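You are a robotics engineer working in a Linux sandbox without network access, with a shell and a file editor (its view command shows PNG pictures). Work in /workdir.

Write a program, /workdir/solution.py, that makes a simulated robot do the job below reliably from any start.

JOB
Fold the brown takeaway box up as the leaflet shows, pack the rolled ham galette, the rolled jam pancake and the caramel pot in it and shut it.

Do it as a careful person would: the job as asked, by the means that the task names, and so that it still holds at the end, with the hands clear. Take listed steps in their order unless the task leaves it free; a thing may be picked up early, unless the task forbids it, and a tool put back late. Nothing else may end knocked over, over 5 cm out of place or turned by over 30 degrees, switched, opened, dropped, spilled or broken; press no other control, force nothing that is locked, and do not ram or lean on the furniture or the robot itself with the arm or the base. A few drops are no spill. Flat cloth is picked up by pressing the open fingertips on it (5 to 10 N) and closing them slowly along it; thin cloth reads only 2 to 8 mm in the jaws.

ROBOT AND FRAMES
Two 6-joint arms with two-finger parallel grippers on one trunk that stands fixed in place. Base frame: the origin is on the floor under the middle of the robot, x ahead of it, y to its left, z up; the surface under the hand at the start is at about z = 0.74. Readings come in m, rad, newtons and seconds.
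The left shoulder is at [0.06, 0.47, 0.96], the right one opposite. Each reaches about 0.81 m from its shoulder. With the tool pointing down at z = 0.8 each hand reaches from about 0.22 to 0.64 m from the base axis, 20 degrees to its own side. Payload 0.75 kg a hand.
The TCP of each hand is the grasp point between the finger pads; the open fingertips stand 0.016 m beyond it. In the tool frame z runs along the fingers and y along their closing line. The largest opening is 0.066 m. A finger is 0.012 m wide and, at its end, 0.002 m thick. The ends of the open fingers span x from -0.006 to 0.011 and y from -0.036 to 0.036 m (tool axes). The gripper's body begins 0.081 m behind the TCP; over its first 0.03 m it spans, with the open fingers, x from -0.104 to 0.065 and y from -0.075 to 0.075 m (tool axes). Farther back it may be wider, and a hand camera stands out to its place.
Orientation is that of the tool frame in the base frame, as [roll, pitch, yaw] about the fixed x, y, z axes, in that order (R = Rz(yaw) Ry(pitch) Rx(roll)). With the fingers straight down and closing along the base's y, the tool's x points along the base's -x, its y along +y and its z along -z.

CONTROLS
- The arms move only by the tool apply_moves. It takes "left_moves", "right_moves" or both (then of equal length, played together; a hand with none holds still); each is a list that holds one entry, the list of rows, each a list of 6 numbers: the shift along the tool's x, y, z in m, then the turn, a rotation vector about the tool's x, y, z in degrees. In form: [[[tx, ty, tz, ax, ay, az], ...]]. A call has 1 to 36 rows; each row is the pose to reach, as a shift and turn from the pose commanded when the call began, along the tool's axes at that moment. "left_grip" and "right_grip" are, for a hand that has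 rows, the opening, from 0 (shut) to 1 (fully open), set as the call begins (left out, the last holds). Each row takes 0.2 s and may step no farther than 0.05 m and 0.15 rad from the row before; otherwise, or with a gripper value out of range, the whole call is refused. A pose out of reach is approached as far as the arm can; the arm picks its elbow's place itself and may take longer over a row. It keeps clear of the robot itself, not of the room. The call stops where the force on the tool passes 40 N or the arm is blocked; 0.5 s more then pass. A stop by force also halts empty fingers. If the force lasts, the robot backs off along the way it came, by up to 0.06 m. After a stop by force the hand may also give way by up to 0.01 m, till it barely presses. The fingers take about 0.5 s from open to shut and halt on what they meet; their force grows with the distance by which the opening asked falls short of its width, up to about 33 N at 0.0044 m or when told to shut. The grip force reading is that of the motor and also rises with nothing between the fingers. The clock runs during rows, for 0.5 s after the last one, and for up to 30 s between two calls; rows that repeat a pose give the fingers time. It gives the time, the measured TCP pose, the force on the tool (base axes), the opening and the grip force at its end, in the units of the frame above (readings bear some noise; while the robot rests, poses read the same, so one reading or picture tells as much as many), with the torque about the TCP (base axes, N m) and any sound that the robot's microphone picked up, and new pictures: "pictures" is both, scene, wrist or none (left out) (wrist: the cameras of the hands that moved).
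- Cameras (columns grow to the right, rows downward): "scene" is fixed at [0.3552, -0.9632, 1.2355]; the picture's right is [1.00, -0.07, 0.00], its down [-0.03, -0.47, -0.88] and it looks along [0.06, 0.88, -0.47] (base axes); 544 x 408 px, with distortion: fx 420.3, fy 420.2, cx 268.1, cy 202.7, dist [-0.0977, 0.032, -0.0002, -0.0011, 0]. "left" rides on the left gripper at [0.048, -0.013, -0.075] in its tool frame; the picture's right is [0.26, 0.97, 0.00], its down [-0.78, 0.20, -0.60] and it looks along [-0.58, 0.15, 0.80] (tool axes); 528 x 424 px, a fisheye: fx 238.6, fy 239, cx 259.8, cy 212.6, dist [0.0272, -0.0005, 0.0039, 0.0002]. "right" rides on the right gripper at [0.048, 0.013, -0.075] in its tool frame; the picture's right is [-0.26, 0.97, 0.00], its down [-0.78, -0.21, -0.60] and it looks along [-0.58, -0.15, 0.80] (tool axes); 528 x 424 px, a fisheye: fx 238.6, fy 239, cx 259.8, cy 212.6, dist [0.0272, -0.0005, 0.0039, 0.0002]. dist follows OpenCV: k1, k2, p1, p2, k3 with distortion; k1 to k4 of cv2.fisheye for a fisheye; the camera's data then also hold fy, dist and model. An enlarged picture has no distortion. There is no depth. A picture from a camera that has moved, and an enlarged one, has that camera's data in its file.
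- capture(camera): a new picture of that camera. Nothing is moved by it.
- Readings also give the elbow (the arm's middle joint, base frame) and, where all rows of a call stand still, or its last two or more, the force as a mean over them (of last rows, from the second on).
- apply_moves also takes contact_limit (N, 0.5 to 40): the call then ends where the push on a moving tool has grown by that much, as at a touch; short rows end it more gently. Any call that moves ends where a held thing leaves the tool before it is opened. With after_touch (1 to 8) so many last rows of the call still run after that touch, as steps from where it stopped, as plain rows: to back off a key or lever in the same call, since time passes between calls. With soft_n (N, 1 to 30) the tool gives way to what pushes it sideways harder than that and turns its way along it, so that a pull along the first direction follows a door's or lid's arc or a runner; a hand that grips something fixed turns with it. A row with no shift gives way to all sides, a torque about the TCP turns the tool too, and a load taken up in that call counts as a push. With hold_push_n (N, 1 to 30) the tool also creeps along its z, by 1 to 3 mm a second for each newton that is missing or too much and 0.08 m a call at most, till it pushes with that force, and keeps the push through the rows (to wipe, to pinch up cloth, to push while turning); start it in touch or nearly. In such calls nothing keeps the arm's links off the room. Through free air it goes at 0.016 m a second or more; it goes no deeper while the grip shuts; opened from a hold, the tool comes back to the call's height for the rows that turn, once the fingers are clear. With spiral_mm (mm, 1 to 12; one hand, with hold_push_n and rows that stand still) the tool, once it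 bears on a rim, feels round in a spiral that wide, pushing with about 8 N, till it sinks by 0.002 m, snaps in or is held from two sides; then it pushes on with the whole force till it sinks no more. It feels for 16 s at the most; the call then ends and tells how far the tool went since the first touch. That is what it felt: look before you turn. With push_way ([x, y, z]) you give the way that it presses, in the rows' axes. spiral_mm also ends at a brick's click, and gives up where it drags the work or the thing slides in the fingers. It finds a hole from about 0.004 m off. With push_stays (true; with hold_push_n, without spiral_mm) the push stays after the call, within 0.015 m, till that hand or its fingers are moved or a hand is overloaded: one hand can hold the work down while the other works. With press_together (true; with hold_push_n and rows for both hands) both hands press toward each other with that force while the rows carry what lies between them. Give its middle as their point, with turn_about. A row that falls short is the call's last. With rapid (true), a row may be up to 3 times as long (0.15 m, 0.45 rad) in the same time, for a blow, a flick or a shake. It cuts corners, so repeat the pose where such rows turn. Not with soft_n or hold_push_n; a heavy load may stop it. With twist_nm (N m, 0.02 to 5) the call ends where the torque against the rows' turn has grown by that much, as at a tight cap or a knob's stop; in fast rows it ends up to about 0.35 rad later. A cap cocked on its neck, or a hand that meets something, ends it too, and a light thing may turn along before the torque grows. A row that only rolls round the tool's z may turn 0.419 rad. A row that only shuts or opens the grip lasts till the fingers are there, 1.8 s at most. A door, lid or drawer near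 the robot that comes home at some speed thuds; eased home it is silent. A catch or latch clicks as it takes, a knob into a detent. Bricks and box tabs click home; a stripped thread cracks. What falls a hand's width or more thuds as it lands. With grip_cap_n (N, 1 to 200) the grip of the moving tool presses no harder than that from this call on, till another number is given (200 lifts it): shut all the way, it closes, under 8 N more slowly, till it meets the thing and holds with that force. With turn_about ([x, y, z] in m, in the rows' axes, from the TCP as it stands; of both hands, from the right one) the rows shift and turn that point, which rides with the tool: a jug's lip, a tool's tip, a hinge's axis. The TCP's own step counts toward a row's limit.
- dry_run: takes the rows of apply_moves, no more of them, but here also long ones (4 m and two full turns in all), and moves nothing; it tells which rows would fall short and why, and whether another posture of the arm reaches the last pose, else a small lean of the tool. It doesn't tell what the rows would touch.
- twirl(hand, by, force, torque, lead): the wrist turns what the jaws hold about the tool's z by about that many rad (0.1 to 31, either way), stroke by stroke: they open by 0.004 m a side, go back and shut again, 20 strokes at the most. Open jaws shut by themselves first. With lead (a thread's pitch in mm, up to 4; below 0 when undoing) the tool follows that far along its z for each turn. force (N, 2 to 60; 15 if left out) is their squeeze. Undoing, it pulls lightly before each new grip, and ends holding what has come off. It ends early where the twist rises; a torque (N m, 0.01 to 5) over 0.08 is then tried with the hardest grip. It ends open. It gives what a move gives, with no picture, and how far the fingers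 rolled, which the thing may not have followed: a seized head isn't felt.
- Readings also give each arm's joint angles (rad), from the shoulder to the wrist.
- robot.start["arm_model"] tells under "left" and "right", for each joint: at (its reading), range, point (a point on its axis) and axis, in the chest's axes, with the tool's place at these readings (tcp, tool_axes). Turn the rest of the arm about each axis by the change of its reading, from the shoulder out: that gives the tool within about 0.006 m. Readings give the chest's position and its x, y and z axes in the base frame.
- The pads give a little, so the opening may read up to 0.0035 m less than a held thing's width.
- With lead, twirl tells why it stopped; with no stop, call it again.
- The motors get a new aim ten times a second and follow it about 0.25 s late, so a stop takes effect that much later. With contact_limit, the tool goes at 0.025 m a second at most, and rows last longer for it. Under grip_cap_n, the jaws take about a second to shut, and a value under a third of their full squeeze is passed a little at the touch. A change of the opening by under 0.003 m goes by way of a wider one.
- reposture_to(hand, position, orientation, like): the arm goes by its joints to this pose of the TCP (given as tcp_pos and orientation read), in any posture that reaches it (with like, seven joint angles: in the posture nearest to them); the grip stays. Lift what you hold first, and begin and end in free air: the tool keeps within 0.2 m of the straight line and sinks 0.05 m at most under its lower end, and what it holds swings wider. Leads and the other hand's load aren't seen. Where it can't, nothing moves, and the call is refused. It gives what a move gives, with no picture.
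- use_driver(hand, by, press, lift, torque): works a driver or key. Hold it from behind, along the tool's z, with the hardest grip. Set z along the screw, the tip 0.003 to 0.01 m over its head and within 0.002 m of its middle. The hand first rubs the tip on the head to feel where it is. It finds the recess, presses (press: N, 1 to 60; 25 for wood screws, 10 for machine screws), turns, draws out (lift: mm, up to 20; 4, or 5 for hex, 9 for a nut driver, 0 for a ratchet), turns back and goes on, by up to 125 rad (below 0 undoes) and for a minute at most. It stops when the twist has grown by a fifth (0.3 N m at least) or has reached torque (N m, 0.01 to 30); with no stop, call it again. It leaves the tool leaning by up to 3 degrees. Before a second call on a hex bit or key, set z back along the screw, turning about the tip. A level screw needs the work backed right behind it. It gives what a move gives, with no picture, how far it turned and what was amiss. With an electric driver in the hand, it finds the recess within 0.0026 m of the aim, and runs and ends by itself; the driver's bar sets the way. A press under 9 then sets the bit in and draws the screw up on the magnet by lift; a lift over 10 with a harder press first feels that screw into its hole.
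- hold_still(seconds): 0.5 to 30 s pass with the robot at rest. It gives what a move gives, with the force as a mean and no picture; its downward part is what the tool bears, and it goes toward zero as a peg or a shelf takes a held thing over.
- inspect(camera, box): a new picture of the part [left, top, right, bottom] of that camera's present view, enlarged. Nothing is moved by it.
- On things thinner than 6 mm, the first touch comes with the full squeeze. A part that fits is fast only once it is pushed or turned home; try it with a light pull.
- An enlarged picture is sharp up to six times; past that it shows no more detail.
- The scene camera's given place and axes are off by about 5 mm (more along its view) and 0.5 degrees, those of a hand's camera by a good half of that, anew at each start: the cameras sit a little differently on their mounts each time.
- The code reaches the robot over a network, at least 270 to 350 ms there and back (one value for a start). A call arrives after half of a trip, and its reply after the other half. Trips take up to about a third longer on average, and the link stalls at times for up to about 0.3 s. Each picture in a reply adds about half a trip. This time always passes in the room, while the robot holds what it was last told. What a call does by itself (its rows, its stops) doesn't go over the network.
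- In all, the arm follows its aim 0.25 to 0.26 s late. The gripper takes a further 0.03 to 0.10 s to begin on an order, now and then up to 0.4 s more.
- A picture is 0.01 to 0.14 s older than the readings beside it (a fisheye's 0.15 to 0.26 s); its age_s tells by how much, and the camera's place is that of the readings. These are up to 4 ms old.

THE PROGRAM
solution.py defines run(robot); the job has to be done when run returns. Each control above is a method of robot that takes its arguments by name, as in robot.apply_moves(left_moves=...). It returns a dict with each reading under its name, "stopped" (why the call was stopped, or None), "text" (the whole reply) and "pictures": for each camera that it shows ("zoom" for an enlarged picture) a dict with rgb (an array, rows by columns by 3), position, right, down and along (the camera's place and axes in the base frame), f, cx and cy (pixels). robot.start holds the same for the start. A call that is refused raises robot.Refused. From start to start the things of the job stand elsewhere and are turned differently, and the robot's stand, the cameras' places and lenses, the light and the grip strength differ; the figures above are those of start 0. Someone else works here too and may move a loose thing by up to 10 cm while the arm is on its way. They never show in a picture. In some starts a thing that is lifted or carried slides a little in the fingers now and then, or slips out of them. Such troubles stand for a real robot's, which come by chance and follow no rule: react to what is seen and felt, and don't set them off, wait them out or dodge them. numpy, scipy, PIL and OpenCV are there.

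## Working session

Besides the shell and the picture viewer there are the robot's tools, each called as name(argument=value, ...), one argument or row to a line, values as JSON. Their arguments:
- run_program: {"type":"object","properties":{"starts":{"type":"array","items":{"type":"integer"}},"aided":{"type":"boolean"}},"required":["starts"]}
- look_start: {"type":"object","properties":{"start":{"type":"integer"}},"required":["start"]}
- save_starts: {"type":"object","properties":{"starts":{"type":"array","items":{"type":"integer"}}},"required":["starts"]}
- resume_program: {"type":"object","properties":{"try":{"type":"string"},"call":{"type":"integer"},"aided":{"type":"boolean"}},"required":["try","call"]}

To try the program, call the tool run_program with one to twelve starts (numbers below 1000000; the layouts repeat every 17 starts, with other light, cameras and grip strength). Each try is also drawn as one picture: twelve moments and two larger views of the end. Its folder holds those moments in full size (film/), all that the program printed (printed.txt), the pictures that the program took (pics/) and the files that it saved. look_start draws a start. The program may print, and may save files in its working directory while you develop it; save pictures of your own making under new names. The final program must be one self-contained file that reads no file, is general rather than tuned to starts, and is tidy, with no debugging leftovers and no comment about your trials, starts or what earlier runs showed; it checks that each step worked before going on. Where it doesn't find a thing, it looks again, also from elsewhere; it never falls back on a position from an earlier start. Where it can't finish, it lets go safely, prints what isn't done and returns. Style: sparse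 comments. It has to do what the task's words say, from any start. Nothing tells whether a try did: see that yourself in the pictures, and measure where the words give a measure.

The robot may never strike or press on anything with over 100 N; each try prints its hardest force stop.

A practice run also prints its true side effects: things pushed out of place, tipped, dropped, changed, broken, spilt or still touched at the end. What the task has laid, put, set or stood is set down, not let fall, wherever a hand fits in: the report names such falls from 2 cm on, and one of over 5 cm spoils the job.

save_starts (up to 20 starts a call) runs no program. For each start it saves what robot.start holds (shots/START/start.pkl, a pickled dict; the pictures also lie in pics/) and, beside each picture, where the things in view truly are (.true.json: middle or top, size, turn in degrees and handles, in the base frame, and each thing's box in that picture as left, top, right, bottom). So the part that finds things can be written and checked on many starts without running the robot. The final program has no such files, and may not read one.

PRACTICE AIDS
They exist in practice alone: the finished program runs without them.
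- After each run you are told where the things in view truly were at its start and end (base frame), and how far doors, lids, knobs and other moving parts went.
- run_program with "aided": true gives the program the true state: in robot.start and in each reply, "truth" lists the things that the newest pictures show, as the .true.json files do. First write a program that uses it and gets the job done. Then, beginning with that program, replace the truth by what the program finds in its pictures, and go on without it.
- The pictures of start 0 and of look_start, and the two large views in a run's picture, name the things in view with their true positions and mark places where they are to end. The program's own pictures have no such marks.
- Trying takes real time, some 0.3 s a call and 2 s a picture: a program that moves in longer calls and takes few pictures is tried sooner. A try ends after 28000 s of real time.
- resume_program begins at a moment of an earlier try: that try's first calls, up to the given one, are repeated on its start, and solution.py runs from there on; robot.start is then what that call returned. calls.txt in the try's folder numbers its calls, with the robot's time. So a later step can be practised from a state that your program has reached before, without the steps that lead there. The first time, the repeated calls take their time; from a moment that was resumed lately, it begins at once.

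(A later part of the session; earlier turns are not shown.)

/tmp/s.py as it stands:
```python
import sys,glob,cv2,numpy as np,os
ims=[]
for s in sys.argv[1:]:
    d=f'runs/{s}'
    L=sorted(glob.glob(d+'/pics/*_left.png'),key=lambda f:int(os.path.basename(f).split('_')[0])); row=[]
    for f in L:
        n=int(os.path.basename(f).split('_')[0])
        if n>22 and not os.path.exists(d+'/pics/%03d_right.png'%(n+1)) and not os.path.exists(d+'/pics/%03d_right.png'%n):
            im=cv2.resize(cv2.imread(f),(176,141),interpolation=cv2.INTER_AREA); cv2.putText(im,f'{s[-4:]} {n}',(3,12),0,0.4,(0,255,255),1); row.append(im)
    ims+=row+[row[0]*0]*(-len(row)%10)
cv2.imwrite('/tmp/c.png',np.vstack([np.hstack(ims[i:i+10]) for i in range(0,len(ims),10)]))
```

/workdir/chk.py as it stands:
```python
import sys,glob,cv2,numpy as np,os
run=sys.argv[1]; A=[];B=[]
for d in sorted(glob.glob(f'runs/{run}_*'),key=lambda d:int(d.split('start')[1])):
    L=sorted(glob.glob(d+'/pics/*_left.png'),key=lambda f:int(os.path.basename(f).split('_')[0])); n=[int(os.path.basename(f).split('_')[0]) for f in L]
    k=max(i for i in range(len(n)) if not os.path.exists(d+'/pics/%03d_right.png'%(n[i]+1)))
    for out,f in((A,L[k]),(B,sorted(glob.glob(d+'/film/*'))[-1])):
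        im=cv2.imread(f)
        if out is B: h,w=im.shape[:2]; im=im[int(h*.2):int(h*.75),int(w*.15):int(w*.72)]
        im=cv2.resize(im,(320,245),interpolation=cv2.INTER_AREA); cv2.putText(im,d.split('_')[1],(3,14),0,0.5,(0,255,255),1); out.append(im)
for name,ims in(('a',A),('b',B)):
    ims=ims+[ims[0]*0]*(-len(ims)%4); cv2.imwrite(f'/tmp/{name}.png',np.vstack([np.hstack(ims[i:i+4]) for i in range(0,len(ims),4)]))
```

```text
truly, parts that move: brown takeaway box left side turns from 90 (shut) to 0 (open) degrees: -0 at the start, -0 to 135.5 on the way, 89.5 at the end; brown takeaway box left back ear turns from 90 (shut) to 0 (open) degrees: 0 at the start, -2 to 172 on the way, 89.6 at the end; brown takeaway box back wall turns from 90 (shut) to 0 (open) degrees: -0 at the start, -0.4 to 90.5 on the way, 89.6 at the end; brown takeaway box left front ear turns from 90 (shut) to 0 (open) degrees: -0 at the start, -1.6 to 135.3 on the way, 89.6 at the end; brown takeaway box front wall turns from 90 (shut) to 0 (open) degrees: -0 at the start, -0 to 90.6 on the way, 89.5 at the end; brown takeaway box wall top turns from 90 (shut) to 0 (open) degrees: -0 at the start, -0 to 96.6 on the way, 88.6 at the end; brown takeaway box right side turns from 90 (shut) to 0 (open) degrees: 0 at the start, 0 to 133.2 on the way, 89.5 at the end; brown takeaway box inner wall turns from 90 (shut) to 0 (open) degrees: -0 at the start, -0 to 109.1 on the way, 90.9 at the end

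start 2021: the program ran to its end; ended at 928 s after 435 calls; force stops 0; side effects: none; picture: runs/099_start2021/film.png
truly, at the start (base frame, m): brown takeaway box middle [0.35, -0.109, 0.741], turned 148.0 degrees; rolled ham galette middle [0.511, 0.106, 0.752], turned 90.0 degrees; brown takeaway box inside top [0.349, -0.11, 0.743], turned 148.0 degrees; rolled jam pancake middle [0.282, 0.174, 0.752], turned 41.0 degrees; caramel pot middle [0.327, 0.317, 0.749], turned 96.0 degrees; brown takeaway box right side middle [0.247, -0.045, 0.741], turned to 0.0 degrees (shut 90.0, open 0.0); brown takeaway box right front ear middle [0.305, 0.048, 0.741], turned to -0.0 degrees (shut 90.0, open 0.0); brown takeaway box front wall middle [0.408, -0.015, 0.741], turned to -0.0 degrees (shut 90.0, open 0.0); brown takeaway box wall top middle [0.424, 0.011, 0.741], turned to -0.0 degrees (shut 90.0, open 0.0); brown takeaway box right back ear middle [0.19, -0.139, 0.741], turned to 0.0 degrees (shut 90.0, open 0.0); brown takeaway box inner wall middle [0.439, 0.036, 0.741], turned to -0.0 degrees (shut 90.0, open 0.0); brown takeaway box back wall middle [0.292, -0.203, 0.741], turned to -0.0 degrees (shut 90.0, open 0.0); brown takeaway box left side middle [0.453, -0.172, 0.741], turned to 0.0 degrees (shut 90.0, open 0.0); brown takeaway box left front ear middle [0.51, -0.079, 0.741], turned to -0.0 degrees (shut 90.0, open 0.0); brown takeaway box right lid wing middle [0.141, -0.238, 0.741], turned to 0.0 degrees (shut 90.0, open 0.0); brown takeaway box left back ear middle [0.395, -0.266, 0.741], turned to 0.0 degrees (shut 90.0, open 0.0)
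truly, at the end (base frame, m): brown takeaway box wall top middle [0.375, 0.049, 0.795], turned to 90.0 degrees (shut 90.0, open 0.0); brown takeaway box right lid wing middle [0.286, -0.034, 0.771], turned to 94.2 degrees (shut 90.0, open 0.0); brown takeaway box lid middle [0.374, -0.038, 0.791], turned to 93.0 degrees (shut 90.0, open 0.0); brown takeaway box right side middle [0.28, -0.031, 0.768], turned to 89.5 degrees (shut 90.0, open 0.0); brown takeaway box inner wall middle [0.375, 0.045, 0.768], turned to 89.3 degrees (shut 90.0, open 0.0); brown takeaway box lid flap middle [0.375, 0.041, 0.766], turned to 87.0 degrees (shut 90.0, open 0.0); brown takeaway box front wall middle [0.375, 0.052, 0.768], turned to 89.5 degrees (shut 90.0, open 0.0); brown takeaway box right back ear middle [0.308, -0.112, 0.768], turned to 89.6 degrees (shut 90.0, open 0.0); brown takeaway box back wall middle [0.373, -0.117, 0.768], turned to 89.4 degrees (shut 90.0, open 0.0); brown takeaway box left side middle [0.468, -0.034, 0.768], turned to 89.5 degrees (shut 90.0, open 0.0); box leaflet middle [0.682, -0.211, 0.873], turned -92.0 degrees
truly, parts that move: brown takeaway box right side turns from 90 (shut) to 0 (open) degrees: 0 at the start, 0 to 134.5 on the way, 89.5 at the end; brown takeaway box right front ear turns from 90 (shut) to 0 (open) degrees: -0 at the start, -0.8 to 160.9 on the way, 89.6 at the end; brown takeaway box front wall turns from 90 (shut) to 0 (open) degrees: -0 at the start, -0 to 90.6 on the way, 89.5 at the end; brown takeaway box wall top turns from 90 (shut) to 0 (open) degrees: -0 at the start, -0 to 97.4 on the way, 90 at the end; brown takeaway box right back ear turns from 90 (shut) to 0 (open) degrees: 0 at the start, -1.1 to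 172 on the way, 89.6 at the end; brown takeaway box inner wall turns from 90 (shut) to 0 (open) degrees: -0 at the start, -0 to 109.4 on the way, 89.3 at the end; brown takeaway box back wall turns from 90 (shut) to 0 (open) degrees: -0 at the start, -0.7 to 90.5 on the way, 89.4 at the end; brown takeaway box left side turns from 90 (shut) to 0 (open) degrees: 0 at the start, -0.1 to 136.8 on the way, 89.5 at the end

start 2022: the program ran to its end; ended at 1067 s after 507 calls; force stops 0; side effects: none; picture: runs/099_start2022/film.png
truly, at the start (base frame, m): brown takeaway box middle [0.474, -0.213, 0.741], turned 179.0 degrees; rolled ham galette middle [0.563, 0.045, 0.752], turned -20.0 degrees; brown takeaway box inside top [0.474, -0.214, 0.743], turned 179.0 degrees; rolled jam pancake middle [0.371, 0.192, 0.752], turned 151.0 degrees; caramel pot middle [0.316, 0.042, 0.749], turned 12.0 degrees; brown takeaway box right front ear middle [0.356, -0.1, 0.741], turned to -0.0 degrees (shut 90.0, open 0.0); brown takeaway box right side middle [0.354, -0.21, 0.741], turned to 0.0 degrees (shut 90.0, open 0.0); brown takeaway box front wall middle [0.477, -0.102, 0.741], turned to -0.0 degrees (shut 90.0, open 0.0); brown takeaway box wall top middle [0.477, -0.072, 0.741], turned to -0.0 degrees (shut 90.0, open 0.0); brown takeaway box inner wall middle [0.478, -0.043, 0.741], turned to -0.0 degrees (shut 90.0, open 0.0); brown takeaway box right back ear middle [0.352, -0.32, 0.741], turned to 0.0 degrees (shut 90.0, open 0.0); brown takeaway box back wall middle [0.472, -0.323, 0.741], turned to -0.0 degrees (shut 90.0, open 0.0); brown takeaway box left front ear middle [0.597, -0.105, 0.741], turned to -0.0 degrees (shut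 90.0, open 0.0); brown takeaway box left side middle [0.595, -0.215, 0.741], turned to 0.0 degrees (shut 90.0, open 0.0); brown takeaway box right lid wing middle [0.36, -0.43, 0.741], turned to 0.0 degrees (shut 90.0, open 0.0); brown takeaway box lid middle [0.47, -0.429, 0.741], turned to 0.0 degrees (shut 90.0, open 0.0)
truly, at the end (base frame, m): brown takeaway box wall top middle [0.377, 0.047, 0.795], turned to 88.8 degrees (shut 90.0, open 0.0); brown takeaway box right lid wing middle [0.289, -0.038, 0.771], turned to 93.3 degrees (shut 90.0, open 0.0); brown takeaway box lid middle [0.377, -0.04, 0.791], turned to 92.9 degrees (shut 90.0, open 0.0); brown takeaway box right side middle [0.283, -0.035, 0.768], turned to 89.5 degrees (shut 90.0, open 0.0); brown takeaway box inner wall middle [0.377, 0.043, 0.769], turned to 90.8 degrees (shut 90.0, open 0.0); brown takeaway box lid flap middle [0.377, 0.039, 0.766], turned to 86.8 degrees (shut 90.0, open 0.0); brown takeaway box front wall middle [0.377, 0.05, 0.768], turned to 89.5 degrees (shut 90.0, open 0.0); brown takeaway box right back ear middle [0.312, -0.116, 0.768], turned to 89.6 degrees (shut 90.0, open 0.0); brown takeaway box back wall middle [0.377, -0.119, 0.768], turned to 89.4 degrees (shut 90.0, open 0.0); brown takeaway box left side middle [0.471, -0.034, 0.768], turned to 89.6 degrees (shut 90.0, open 0.0); box leaflet middle [0.732, -0.342, 0.873], turned -95.0 degrees
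truly, parts that move: brown takeaway box right front ear turns from 90 (shut) to 0 (open) degrees: -0 at the start, -0 to 162.5 on the way, 89.6 at the end; brown takeaway box right side turns from 90 (shut) to 0 (open) degrees: 0 at the start, 0 to 125.8 on the way, 89.5 at the end; brown takeaway box front wall turns from 90 (shut) to 0 (open) degrees: -0 at the start, -0 to 90.6 on the way, 89.5 at the end; brown takeaway box wall top turns from 90 (shut) to 0 (open) degrees: -0 at the start, -0 to 96.8 on the way, 88.8 at the end; brown takeaway box inner wall turns from 90 (shut) to 0 (open) degrees: -0 at the start, -0 to 109.7 on the way, 90.8 at the end; brown takeaway box right back ear turns from 90 (shut) to 0 (open) degrees: 0 at the start, -0.5 to 172 on the way, 89.6 at the end; brown takeaway box back wall turns from 90 (shut) to 0 (open) degrees: -0 at the start, -0.9 to 90.5 on the way, 89.4 at the end; brown takeaway box left front ear turns from 90 (shut) to 0 (open) degrees: -0 at the start, -2.6 to 132.6 on the way, 89.6 at the end

start 53009: the program ran to its end; ended at 936 s after 450 calls; force stops 0; side effects: none; picture: runs/099_start53009/film.png
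truly, at the start (base frame, m): brown takeaway box middle [0.35, -0.248, 0.741], turned 138.0 degrees; rolled ham galette middle [0.489, 0.06, 0.752], turned 113.0 degrees; brown takeaway box inside top [0.349, -0.249, 0.743], turned 138.0 degrees; rolled jam pancake middle [0.266, 0.092, 0.752], turned -5.0 degrees; caramel pot middle [0.335, 0.002, 0.749], turned -179.0 degrees; brown takeaway box left side middle [0.439, -0.329, 0.741], turned to -0.0 degrees (shut 90.0, open 0.0); brown takeaway box back wall middle [0.275, -0.33, 0.741], turned to -0.0 degrees (shut 90.0, open 0.0); brown takeaway box left back ear middle [0.365, -0.41, 0.741], turned to 0.0 degrees (shut 90.0, open 0.0); brown takeaway box right front ear middle [0.334, -0.085, 0.741], turned to -0.0 degrees (shut 90.0, open 0.0); brown takeaway box front wall middle [0.424, -0.166, 0.741], turned to -0.0 degrees (shut 90.0, open 0.0); brown takeaway box left front ear middle [0.513, -0.247, 0.741], turned to -0.0 degrees (shut 90.0, open 0.0); brown takeaway box right side middle [0.26, -0.167, 0.741], turned to 0.0 degrees (shut 90.0, open 0.0); brown takeaway box wall top middle [0.444, -0.144, 0.741], turned to -0.0 degrees (shut 90.0, open 0.0); brown takeaway box lid middle [0.205, -0.408, 0.741], turned to -0.0 degrees (shut 90.0, open 0.0); brown takeaway box right back ear middle [0.187, -0.249, 0.741], turned to 0.0 degrees (shut 90.0, open 0.0); brown takeaway box left lid wing middle [0.284, -0.485, 0.741], turned to 0.0 degrees (shut 90.0, open 0.0)
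truly, at the end (base frame, m): brown takeaway box middle [0.375, -0.031, 0.741], turned 180.0 degrees; brown takeaway box wall top middle [0.375, 0.05, 0.795], turned to 88.6 degrees (shut 90.0, open 0.0); brown takeaway box right front ear middle [0.31, 0.05, 0.768], turned to 89.6 degrees (shut 90.0, open 0.0); brown takeaway box right lid wing middle [0.287, -0.033, 0.772], turned to 94.8 degrees (shut 90.0, open 0.0); brown takeaway box lid middle [0.375, -0.036, 0.792], turned to 91.8 degrees (shut 90.0, open 0.0); brown takeaway box right side middle [0.281, -0.03, 0.768], turned to 89.4 degrees (shut 90.0, open 0.0); brown takeaway box lid flap middle [0.375, 0.043, 0.768], turned to 88.2 degrees (shut 90.0, open 0.0); brown takeaway box inner wall middle [0.375, 0.046, 0.769], turned to 90.8 degrees (shut 90.0, open 0.0); brown takeaway box front wall middle [0.375, 0.053, 0.768], turned to 89.5 degrees (shut 90.0, open 0.0); brown takeaway box right back ear middle [0.31, -0.112, 0.768], turned to 89.6 degrees (shut 90.0, open 0.0); brown takeaway box back wall middle [0.374, -0.115, 0.768], turned to 89.8 degrees (shut 90.0, open 0.0); brown takeaway box left side middle [0.469, -0.031, 0.768], turned to 89.4 degrees (shut 90.0, open 0.0); box leaflet middle [0.721, -0.338, 0.873], turned -94.0 degrees
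truly, parts that move: brown takeaway box left side turns from 90 (shut) to 0 (open) degrees: -0 at the start, -0 to 135.7 on the way, 89.4 at the end; brown takeaway box back wall turns from 90 (shut) to 0 (open) degrees: -0 at the start, -0.6 to 90.5 on the way, 89.8 at the end; brown takeaway box left back ear turns from 90 (shut) to 0 (open) degrees: 0 at the start, -1.9 to 172 on the way, 89.7 at the end; brown takeaway box right front ear turns from 90 (shut) to 0 (open) degrees: -0 at the start, -0 to 164.2 on the way, 89.6 at the end; brown takeaway box front wall turns from 90 (shut) to 0 (open) degrees: -0 at the start, -0 to 90.6 on the way, 89.5 at the end; brown takeaway box left front ear turns from 90 (shut) to 0 (open) degrees: -0 at the start, -1.7 to 134.4 on the way, 89.6 at the end; brown takeaway box right side turns from 90 (shut) to 0 (open) degrees: 0 at the start, 0 to 130.8 on the way, 89.4 at the end; brown takeaway box wall top turns from 90 (shut) to 0 (open) degrees: -0 at the start, -0 to 97.3 on the way, 88.6 at the end

start 161803: the program ran to its end; ended at 973 s after 444 calls; force stops 0; side effects: none; picture: runs/099_start161803/film.png
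truly, at the start (base frame, m): brown takeaway box middle [0.296, -0.055, 0.741], turned 151.0 degrees; rolled ham galette middle [0.538, 0.074, 0.752], turned 13.0 degrees; brown takeaway box inside top [0.295, -0.056, 0.743], turned 151.0 degrees; rolled jam pancake middle [0.407, 0.245, 0.752], turned 66.0 degrees; caramel pot middle [0.242, 0.202, 0.749], turned 41.0 degrees; brown takeaway box inner wall middle [0.378, 0.095, 0.741], turned to -0.0 degrees (shut 90.0, open 0.0); brown takeaway box left side middle [0.402, -0.112, 0.741], turned to -0.0 degrees (shut 90.0, open 0.0); brown takeaway box wall top middle [0.363, 0.069, 0.741], turned to -0.0 degrees (shut 90.0, open 0.0); brown takeaway box left back ear middle [0.349, -0.209, 0.741], turned to 0.0 degrees (shut 90.0, open 0.0); brown takeaway box back wall middle [0.243, -0.152, 0.741], turned to -0.0 degrees (shut 90.0, open 0.0); brown takeaway box left front ear middle [0.455, -0.015, 0.741], turned to -0.0 degrees (shut 90.0, open 0.0); brown takeaway box front wall middle [0.349, 0.043, 0.741], turned to -0.0 degrees (shut 90.0, open 0.0); brown takeaway box right front ear middle [0.243, 0.1, 0.741], turned to -0.0 degrees (shut 90.0, open 0.0); brown takeaway box right side middle [0.19, 0.003, 0.741], turned to 0.0 degrees (shut 90.0, open 0.0); brown takeaway box right back ear middle [0.138, -0.094, 0.741], turned to 0.0 degrees (shut 90.0, open 0.0); brown takeaway box lid middle [0.193, -0.244, 0.741], turned to 0.0 degrees (shut 90.0, open 0.0)
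truly, at the end (base frame, m): brown takeaway box middle [0.373, -0.025, 0.741], turned 180.0 degrees; brown takeaway box wall top middle [0.374, 0.056, 0.795], turned to 89.2 degrees (shut 90.0, open 0.0); brown takeaway box right front ear middle [0.309, 0.056, 0.768], turned to 89.6 degrees (shut 90.0, open 0.0); brown takeaway box lid middle [0.373, -0.03, 0.792], turned to 92.2 degrees (shut 90.0, open 0.0); brown takeaway box right lid wing middle [0.285, -0.027, 0.771], turned to 92.7 degrees (shut 90.0, open 0.0); brown takeaway box right side middle [0.279, -0.024, 0.768], turned to 89.5 degrees (shut 90.0, open 0.0); brown takeaway box inner wall middle [0.374, 0.053, 0.769], turned to 90.4 degrees (shut 90.0, open 0.0); brown takeaway box lid flap middle [0.374, 0.049, 0.767], turned to 87.6 degrees (shut 90.0, open 0.0); brown takeaway box front wall middle [0.374, 0.06, 0.768], turned to 89.5 degrees (shut 90.0, open 0.0); brown takeaway box right back ear middle [0.308, -0.105, 0.768], turned to 89.6 degrees (shut 90.0, open 0.0); brown takeaway box back wall middle [0.373, -0.109, 0.768], turned to 89.9 degrees (shut 90.0, open 0.0); brown takeaway box left side middle [0.468, -0.025, 0.768], turned to 89.5 degrees (shut 90.0, open 0.0); box leaflet middle [0.673, -0.232, 0.873], turned -96.0 degrees
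truly, parts that move: brown takeaway box inner wall turns from 90 (shut) to 0 (open) degrees: -0 at the start, -0 to 109 on the way, 90.4 at the end; brown takeaway box left side turns from 90 (shut) to 0 (open) degrees: -0 at the start, -0.1 to 136.5 on the way, 89.5 at the end; brown takeaway box wall top turns from 90 (shut) to 0 (open) degrees: -0 at the start, -0 to 96.6 on the way, 89.2 at the end; brown takeaway box left back ear turns from 90 (shut) to 0 (open) degrees: 0 at the start, -3.1 to 172 on the way, 89.6 at the end; brown takeaway box back wall turns from 90 (shut) to 0 (open) degrees: -0 at the start, -0.4 to 90.5 on the way, 89.9 at the end; brown takeaway box left front ear turns from 90 (shut) to 0 (open) degrees: -0 at the start, -3.1 to 134.3 on the way, 89.6 at the end; brown takeaway box front wall turns from 90 (shut) to 0 (open) degrees: -0 at the start, -0 to 90.8 on the way, 89.5 at the end; brown takeaway box right front ear turns from 90 (shut) to 0 (open) degrees: -0 at the start, -0 to 164 on the way, 89.6 at the end

start 424242: the program ran to its end; ended at 964 s after 445 calls; force stops 0; side effects: none; picture: runs/099_start424242/film.png
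truly, at the start (base frame, m): brown takeaway box middle [0.375, -0.181, 0.741], turned 164.0 degrees; rolled ham galette middle [0.536, 0.095, 0.752], turned -24.0 degrees; brown takeaway box inside top [0.375, -0.182, 0.743], turned 164.0 degrees; rolled jam pancake middle [0.369, 0.114, 0.752], turned 86.0 degrees; caramel pot middle [0.341, 0.234, 0.749], turned 78.0 degrees; brown takeaway box right side middle [0.26, -0.146, 0.741], turned to 0.0 degrees (shut 90.0, open 0.0); brown takeaway box inner wall middle [0.423, -0.017, 0.741], turned to -0.0 degrees (shut 90.0, open 0.0); brown takeaway box right back ear middle [0.228, -0.252, 0.741], turned to 0.0 degrees (shut 90.0, open 0.0); brown takeaway box back wall middle [0.344, -0.287, 0.741], turned to -0.0 degrees (shut 90.0, open 0.0); brown takeaway box right front ear middle [0.291, -0.041, 0.741], turned to -0.0 degrees (shut 90.0, open 0.0); brown takeaway box front wall middle [0.407, -0.074, 0.741], turned to -0.0 degrees (shut 90.0, open 0.0); brown takeaway box wall top middle [0.415, -0.046, 0.741], turned to -0.0 degrees (shut 90.0, open 0.0); brown takeaway box left side middle [0.491, -0.215, 0.741], turned to 0.0 degrees (shut 90.0, open 0.0); brown takeaway box left back ear middle [0.46, -0.32, 0.741], turned to 0.0 degrees (shut 90.0, open 0.0); brown takeaway box left front ear middle [0.522, -0.109, 0.741], turned to -0.0 degrees (shut 90.0, open 0.0); brown takeaway box right lid wing middle [0.207, -0.36, 0.741], turned to 0.0 degrees (shut 90.0, open 0.0)
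truly, at the end (base frame, m): brown takeaway box middle [0.375, -0.031, 0.741], turned -179.0 degrees; brown takeaway box wall top middle [0.373, 0.05, 0.795], turned to 87.3 degrees (shut 90.0, open 0.0); brown takeaway box right front ear middle [0.309, 0.048, 0.768], turned to 89.6 degrees (shut 90.0, open 0.0); brown takeaway box right lid wing middle [0.287, -0.036, 0.771], turned to 93.6 degrees (shut 90.0, open 0.0); brown takeaway box lid middle [0.376, -0.036, 0.791], turned to 92.9 degrees (shut 90.0, open 0.0); brown takeaway box right side middle [0.281, -0.033, 0.768], turned to 89.5 degrees (shut 90.0, open 0.0); brown takeaway box inner wall middle [0.373, 0.046, 0.769], turned to 91.9 degrees (shut 90.0, open 0.0); brown takeaway box lid flap middle [0.374, 0.042, 0.766], turned to 87.1 degrees (shut 90.0, open 0.0); brown takeaway box front wall middle [0.373, 0.053, 0.768], turned to 89.5 degrees (shut 90.0, open 0.0); brown takeaway box right back ear middle [0.313, -0.113, 0.768], turned to 89.6 degrees (shut 90.0, open 0.0); brown takeaway box back wall middle [0.378, -0.115, 0.768], turned to 89.5 degrees (shut 90.0, open 0.0); brown takeaway box left side middle [0.47, -0.029, 0.768], turned to 89.5 degrees (shut 90.0, open 0.0); box leaflet middle [0.764, -0.226, 0.873], turned -94.0 degrees
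truly, parts that move: brown takeaway box right side turns from 90 (shut) to 0 (open) degrees: 0 at the start, 0 to 131.3 on the way, 89.5 at the end; brown takeaway box inner wall turns from 90 (shut) to 0 (open) degrees: -0 at the start, -0 to 109.8 on the way, 91.9 at the end; brown takeaway box right back ear turns from 90 (shut) to 0 (open) degrees: 0 at the start, -1.3 to 172 on the way, 89.6 at the end; brown takeaway box back wall turns from 90 (shut) to 0 (open) degrees: -0 at the start, -1.4 to 90.5 on the way, 89.5 at the end; brown takeaway box right front ear turns from 90 (shut) to 0 (open) degrees: -0 at the start, -0 to 163.9 on the way, 89.6 at the end; brown takeaway box front wall turns from 90 (shut) to 0 (open) degrees: -0 at the start, -0 to 90.6 on the way, 89.5 at the end; brown takeaway box wall top turns from 90 (shut) to 0 (open) degrees: -0 at the start, -0 to 97.1 on the way, 87.3 at the end; brown takeaway box left side turns from 90 (shut) to 0 (open) degrees: 0 at the start, -0.1 to 136.9 on the way, 89.5 at the end

start 707106: the program ran to its end; ended at 1013 s after 473 calls; force stops 0; side effects: none; picture: runs/099_start707106/film.png
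truly, at the start (base frame, m): brown takeaway box middle [0.369, -0.197, 0.741], turned -162.0 degrees; rolled ham galette middle [0.509, 0.205, 0.752], turned 160.0 degrees; brown takeaway box inside top [0.37, -0.199, 0.743], turned -162.0 degrees; rolled jam pancake middle [0.381, 0.094, 0.752], turned 74.0 degrees; caramel pot middle [0.289, 0.093, 0.749], turned -62.0 degrees; brown takeaway box right front ear middle [0.221, -0.13, 0.741], turned to -0.0 degrees (shut 90.0, open 0.0); brown takeaway box front wall middle [0.335, -0.092, 0.741], turned to -0.0 degrees (shut 90.0, open 0.0); brown takeaway box wall top middle [0.326, -0.064, 0.741], turned to -0.0 degrees (shut 90.0, open 0.0); brown takeaway box inner wall middle [0.317, -0.036, 0.741], turned to -0.0 degrees (shut 90.0, open 0.0); brown takeaway box right side middle [0.255, -0.235, 0.741], turned to 0.0 degrees (shut 90.0, open 0.0); brown takeaway box left front ear middle [0.45, -0.055, 0.741], turned to -0.0 degrees (shut 90.0, open 0.0); brown takeaway box right back ear middle [0.289, -0.339, 0.741], turned to 0.0 degrees (shut 90.0, open 0.0); brown takeaway box left side middle [0.484, -0.16, 0.741], turned to 0.0 degrees (shut 90.0, open 0.0); brown takeaway box back wall middle [0.404, -0.303, 0.741], turned to -0.0 degrees (shut 90.0, open 0.0); brown takeaway box left back ear middle [0.518, -0.265, 0.741], turned to 0.0 degrees (shut 90.0, open 0.0)
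truly, at the end (base frame, m): brown takeaway box middle [0.379, -0.033, 0.741], turned 180.0 degrees; brown takeaway box wall top middle [0.379, 0.048, 0.795], turned to 85.9 degrees (shut 90.0, open 0.0); brown takeaway box right lid wing middle [0.291, -0.035, 0.771], turned to 94.6 degrees (shut 90.0, open 0.0); brown takeaway box lid middle [0.378, -0.039, 0.791], turned to 92.8 degrees (shut 90.0, open 0.0); brown takeaway box right side middle [0.284, -0.032, 0.768], turned to 89.5 degrees (shut 90.0, open 0.0); brown takeaway box inner wall middle [0.379, 0.044, 0.769], turned to 93.3 degrees (shut 90.0, open 0.0); brown takeaway box lid flap middle [0.379, 0.04, 0.766], turned to 87.3 degrees (shut 90.0, open 0.0); brown takeaway box front wall middle [0.379, 0.051, 0.768], turned to 89.5 degrees (shut 90.0, open 0.0); brown takeaway box right back ear middle [0.313, -0.114, 0.768], turned to 89.6 degrees (shut 90.0, open 0.0); brown takeaway box back wall middle [0.378, -0.117, 0.768], turned to 89.6 degrees (shut 90.0, open 0.0); brown takeaway box left side middle [0.473, -0.034, 0.768], turned to 89.5 degrees (shut 90.0, open 0.0); box leaflet middle [0.741, -0.309, 0.873], turned -87.0 degrees
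truly, parts that move: brown takeaway box right front ear turns from 90 (shut) to 0 (open) degrees: -0 at the start, -0.3 to 164.1 on the way, 89.6 at the end; brown takeaway box front wall turns from 90 (shut) to 0 (open) degrees: -0 at the start, -0 to 90.6 on the way, 89.5 at the end; brown takeaway box wall top turns from 90 (shut) to 0 (open) degrees: -0 at the start, -0 to 97 on the way, 85.9 at the end; brown takeaway box inner wall turns from 90 (shut) to 0 (open) degrees: -0 at the start, -0 to 108.9 on the way, 93.3 at the end; brown takeaway box right side turns from 90 (shut) to 0 (open) degrees: 0 at the start, 0 to 134.2 on the way, 89.5 at the end; brown takeaway box left front ear turns from 90 (shut) to 0 (open) degrees: -0 at the start, -2.5 to 133.5 on the way, 89.6 at the end; brown takeaway box right back ear turns from 90 (shut) to 0 (open) degrees: 0 at the start, -1.7 to 172 on the way, 89.6 at the end; brown takeaway box left side turns from 90 (shut) to 0 (open) degrees: 0 at the start, -0.1 to 136.1 on the way, 89.5 at the end

start 999331: the program ran to its end; ended at 941 s after 447 calls; force stops 0; side effects: none; picture: runs/099_start999331/film.png
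truly, at the start (base frame, m): brown takeaway box middle [0.35, -0.248, 0.741], turned 138.0 degrees; rolled ham galette middle [0.489, 0.06, 0.752], turned 113.0 degrees; brown takeaway box inside top [0.348, -0.249, 0.743], turned 138.0 degrees; rolled jam pancake middle [0.266, 0.092, 0.752], turned -5.0 degrees; caramel pot middle [0.335, 0.002, 0.749], turned -179.0 degrees; brown takeaway box right front ear middle [0.334, -0.085, 0.741], turned to -0.0 degrees (shut 90.0, open 0.0); brown takeaway box back wall middle [0.275, -0.33, 0.741], turned to -0.0 degrees (shut 90.0, open 0.0); brown takeaway box left back ear middle [0.365, -0.41, 0.741], turned to 0.0 degrees (shut 90.0, open 0.0); brown takeaway box left side middle [0.439, -0.329, 0.741], turned to -0.0 degrees (shut 90.0, open 0.0); brown takeaway box inner wall middle [0.464, -0.122, 0.741], turned to -0.0 degrees (shut 90.0, open 0.0); brown takeaway box wall top middle [0.444, -0.144, 0.741], turned to -0.0 degrees (shut 90.0, open 0.0); brown takeaway box lid middle [0.204, -0.408, 0.741], turned to -0.0 degrees (shut 90.0, open 0.0); brown takeaway box right back ear middle [0.186, -0.249, 0.741], turned to 0.0 degrees (shut 90.0, open 0.0); brown takeaway box front wall middle [0.424, -0.166, 0.741], turned to -0.0 degrees (shut 90.0, open 0.0); brown takeaway box right side middle [0.26, -0.167, 0.741], turned to 0.0 degrees (shut 90.0, open 0.0); brown takeaway box left lid wing middle [0.284, -0.485, 0.741], turned to 0.0 degrees (shut 90.0, open 0.0)
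truly, at the end (base frame, m): brown takeaway box middle [0.38, -0.031, 0.741], turned -179.0 degrees; brown takeaway box wall top middle [0.379, 0.05, 0.794], turned to 91.3 degrees (shut 90.0, open 0.0); brown takeaway box right front ear middle [0.314, 0.049, 0.768], turned to 89.6 degrees (shut 90.0, open 0.0); brown takeaway box lid middle [0.38, -0.037, 0.791], turned to 92.8 degrees (shut 90.0, open 0.0); brown takeaway box right lid wing middle [0.292, -0.035, 0.771], turned to 93.5 degrees (shut 90.0, open 0.0); brown takeaway box right side middle [0.286, -0.032, 0.768], turned to 89.5 degrees (shut 90.0, open 0.0); brown takeaway box inner wall middle [0.379, 0.047, 0.768], turned to 89.0 degrees (shut 90.0, open 0.0); brown takeaway box lid flap middle [0.379, 0.043, 0.766], turned to 86.1 degrees (shut 90.0, open 0.0); brown takeaway box front wall middle [0.379, 0.053, 0.768], turned to 89.5 degrees (shut 90.0, open 0.0); brown takeaway box right back ear middle [0.316, -0.113, 0.768], turned to 89.6 degrees (shut 90.0, open 0.0); brown takeaway box back wall middle [0.381, -0.115, 0.768], turned to 89.5 degrees (shut 90.0, open 0.0); brown takeaway box left side middle [0.474, -0.03, 0.768], turned to 89.5 degrees (shut 90.0, open 0.0); box leaflet middle [0.721, -0.338, 0.873], turned -94.0 degrees
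truly, parts that move: brown takeaway box right front ear turns from 90 (shut) to 0 (open) degrees: -0 at the start, -0 to 162.7 on the way, 89.6 at the end; brown takeaway box back wall turns from 90 (shut) to 0 (open) degrees: -0 at the start, -0.8 to 90.5 on the way, 89.5 at the end; brown takeaway box left back ear turns from 90 (shut) to 0 (open) degrees: 0 at the start, -3.3 to 172 on the way, 89.6 at the end; brown takeaway box left side turns from 90 (shut) to 0 (open) degrees: -0 at the start, -0 to 136.5 on the way, 89.5 at the end; brown takeaway box inner wall turns from 90 (shut) to 0 (open) degrees: -0 at the start, -0 to 109.7 on the way, 89 at the end; brown takeaway box wall top turns from 90 (shut) to 0 (open) degrees: -0 at the start, -0 to 97 on the way, 91.3 at the end; brown takeaway box lid turns from 90 (shut) to 0 (open) degrees: -0 at the start, -0.8 to 92.8 on the way, 92.8 at the end; brown takeaway box right back ear turns from 90 (shut) to 0 (open) degrees: 0 at the start, -1.4 to 172 on the way, 89.6 at the end
```

```bash
cd /workdir && python3 chk.py 099; python3 /tmp/s.py 099_start2019; for d in runs/099_*; do echo "$d: $(cat $d/printed.txt | cut -c1-200)"; done; cmp solution.py bak/final_098.py && echo same; grep -n "open(\|pickle\|truth\|imread\|imwrite\|import os" solution.py
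```

```text
runs/099_start161803: 
runs/099_start2018: 
runs/099_start2019: The pancake slipped out of the fingers.
runs/099_start2020: 
runs/099_start2021: 
runs/099_start2022: 
runs/099_start424242: 
runs/099_start53009: 
runs/099_start707106: 
runs/099_start999331: 
same
```

View /tmp/a.png

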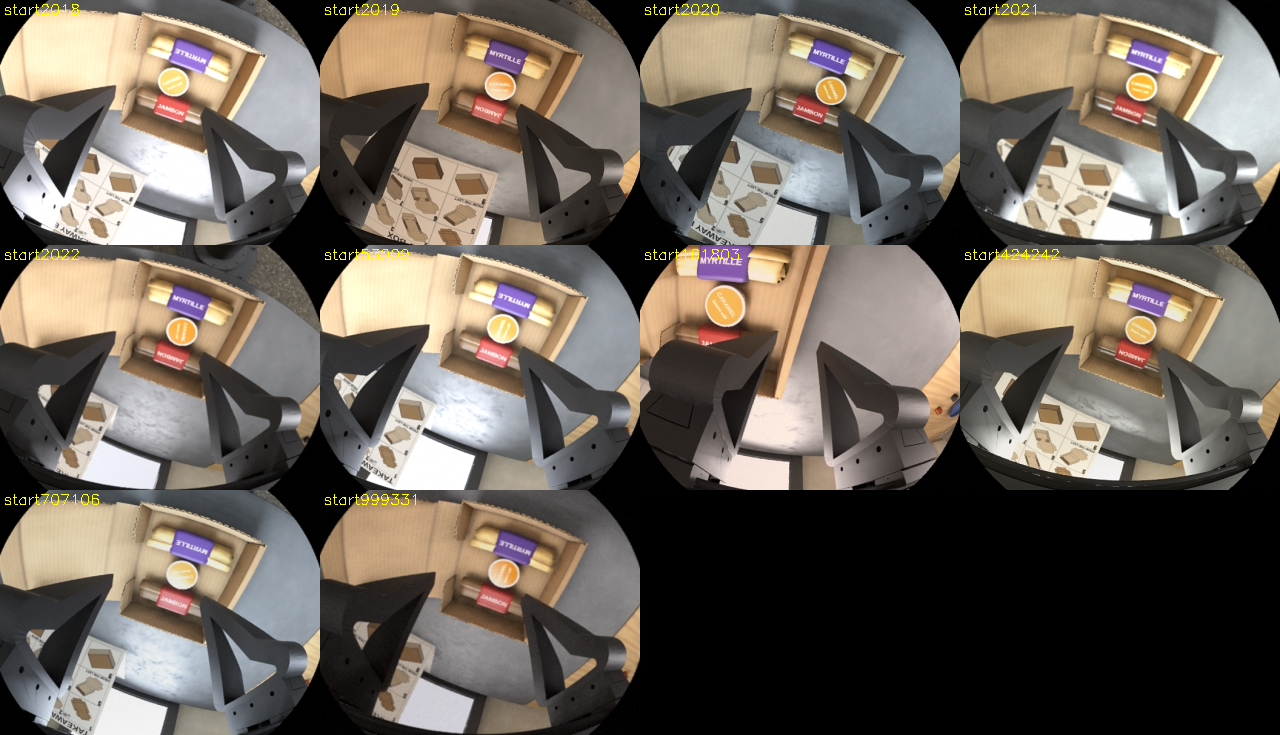

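View /tmp/b.png

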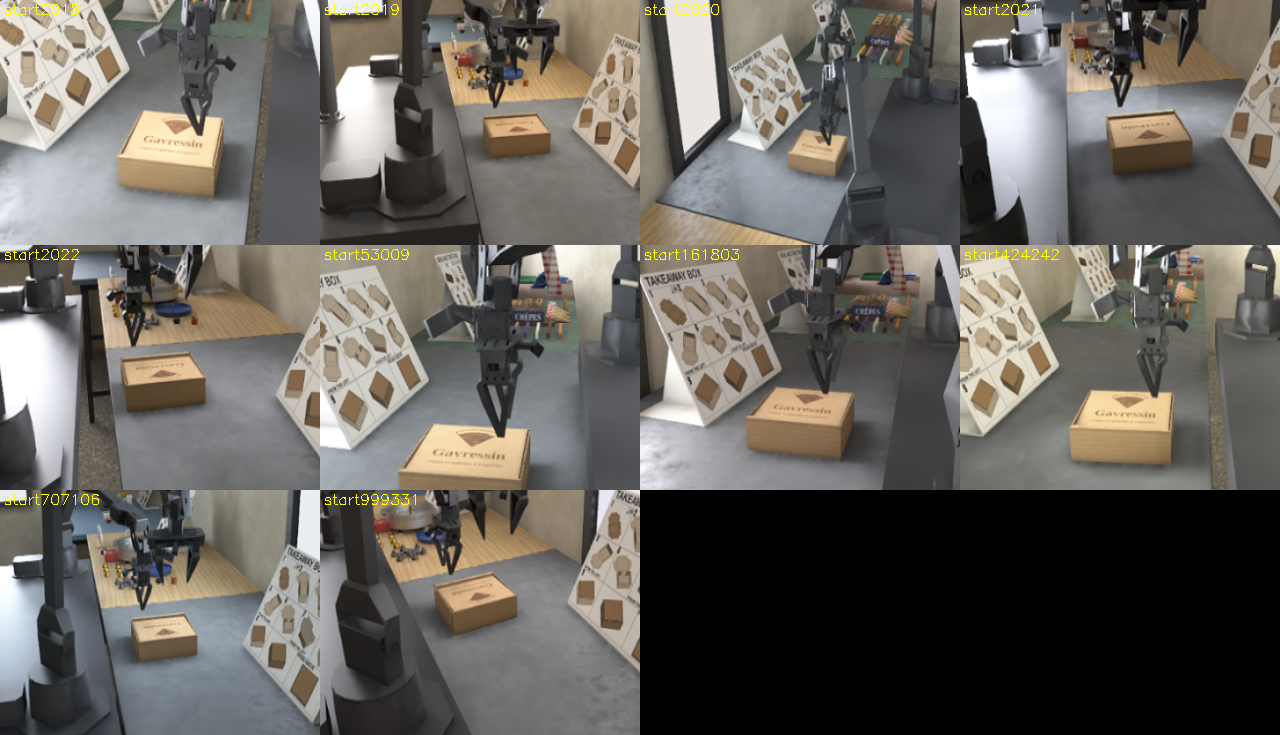

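View /tmp/c.png

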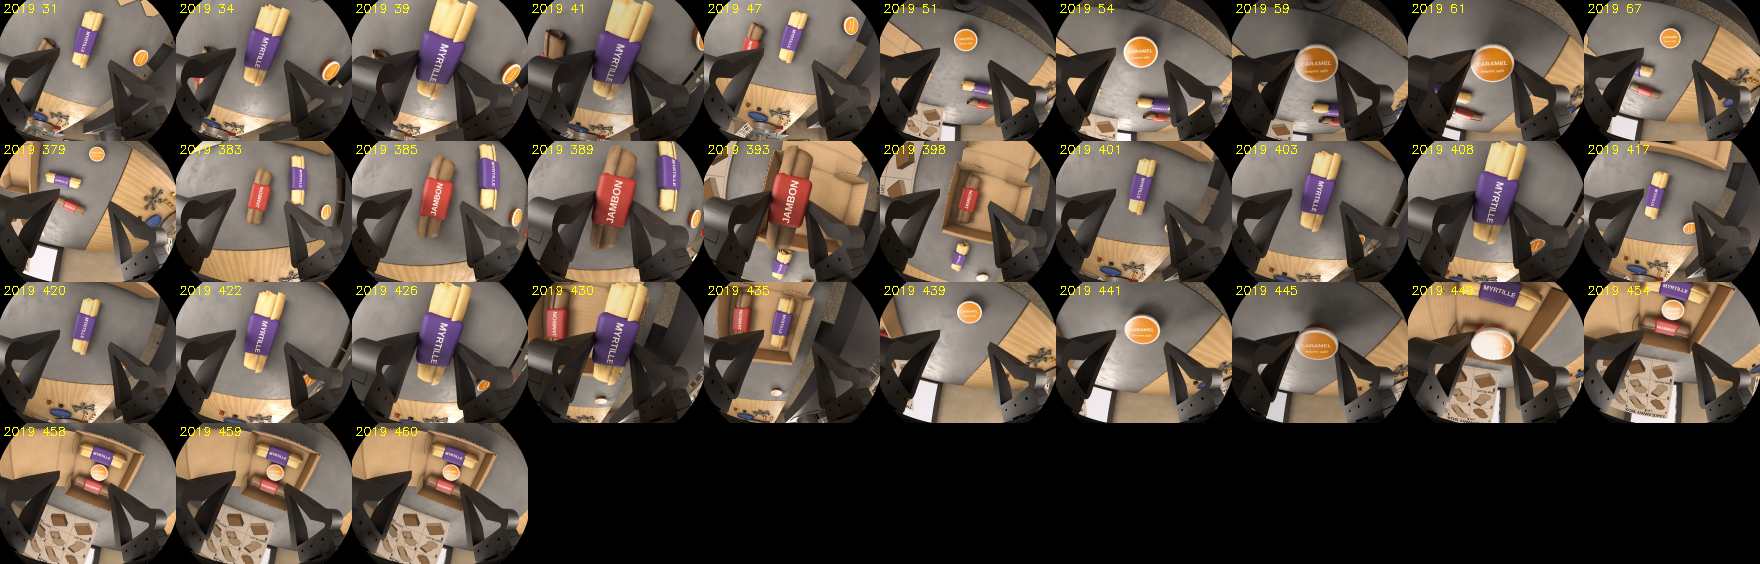

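View /tmp/d.png

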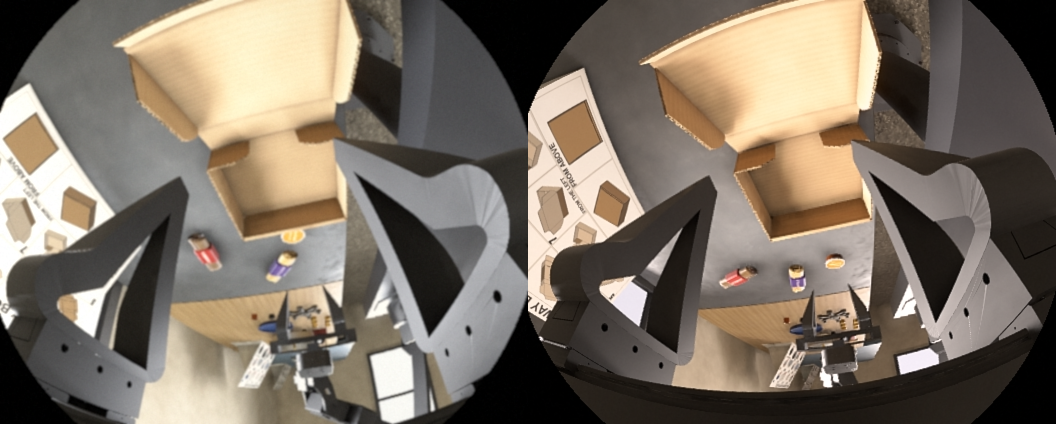

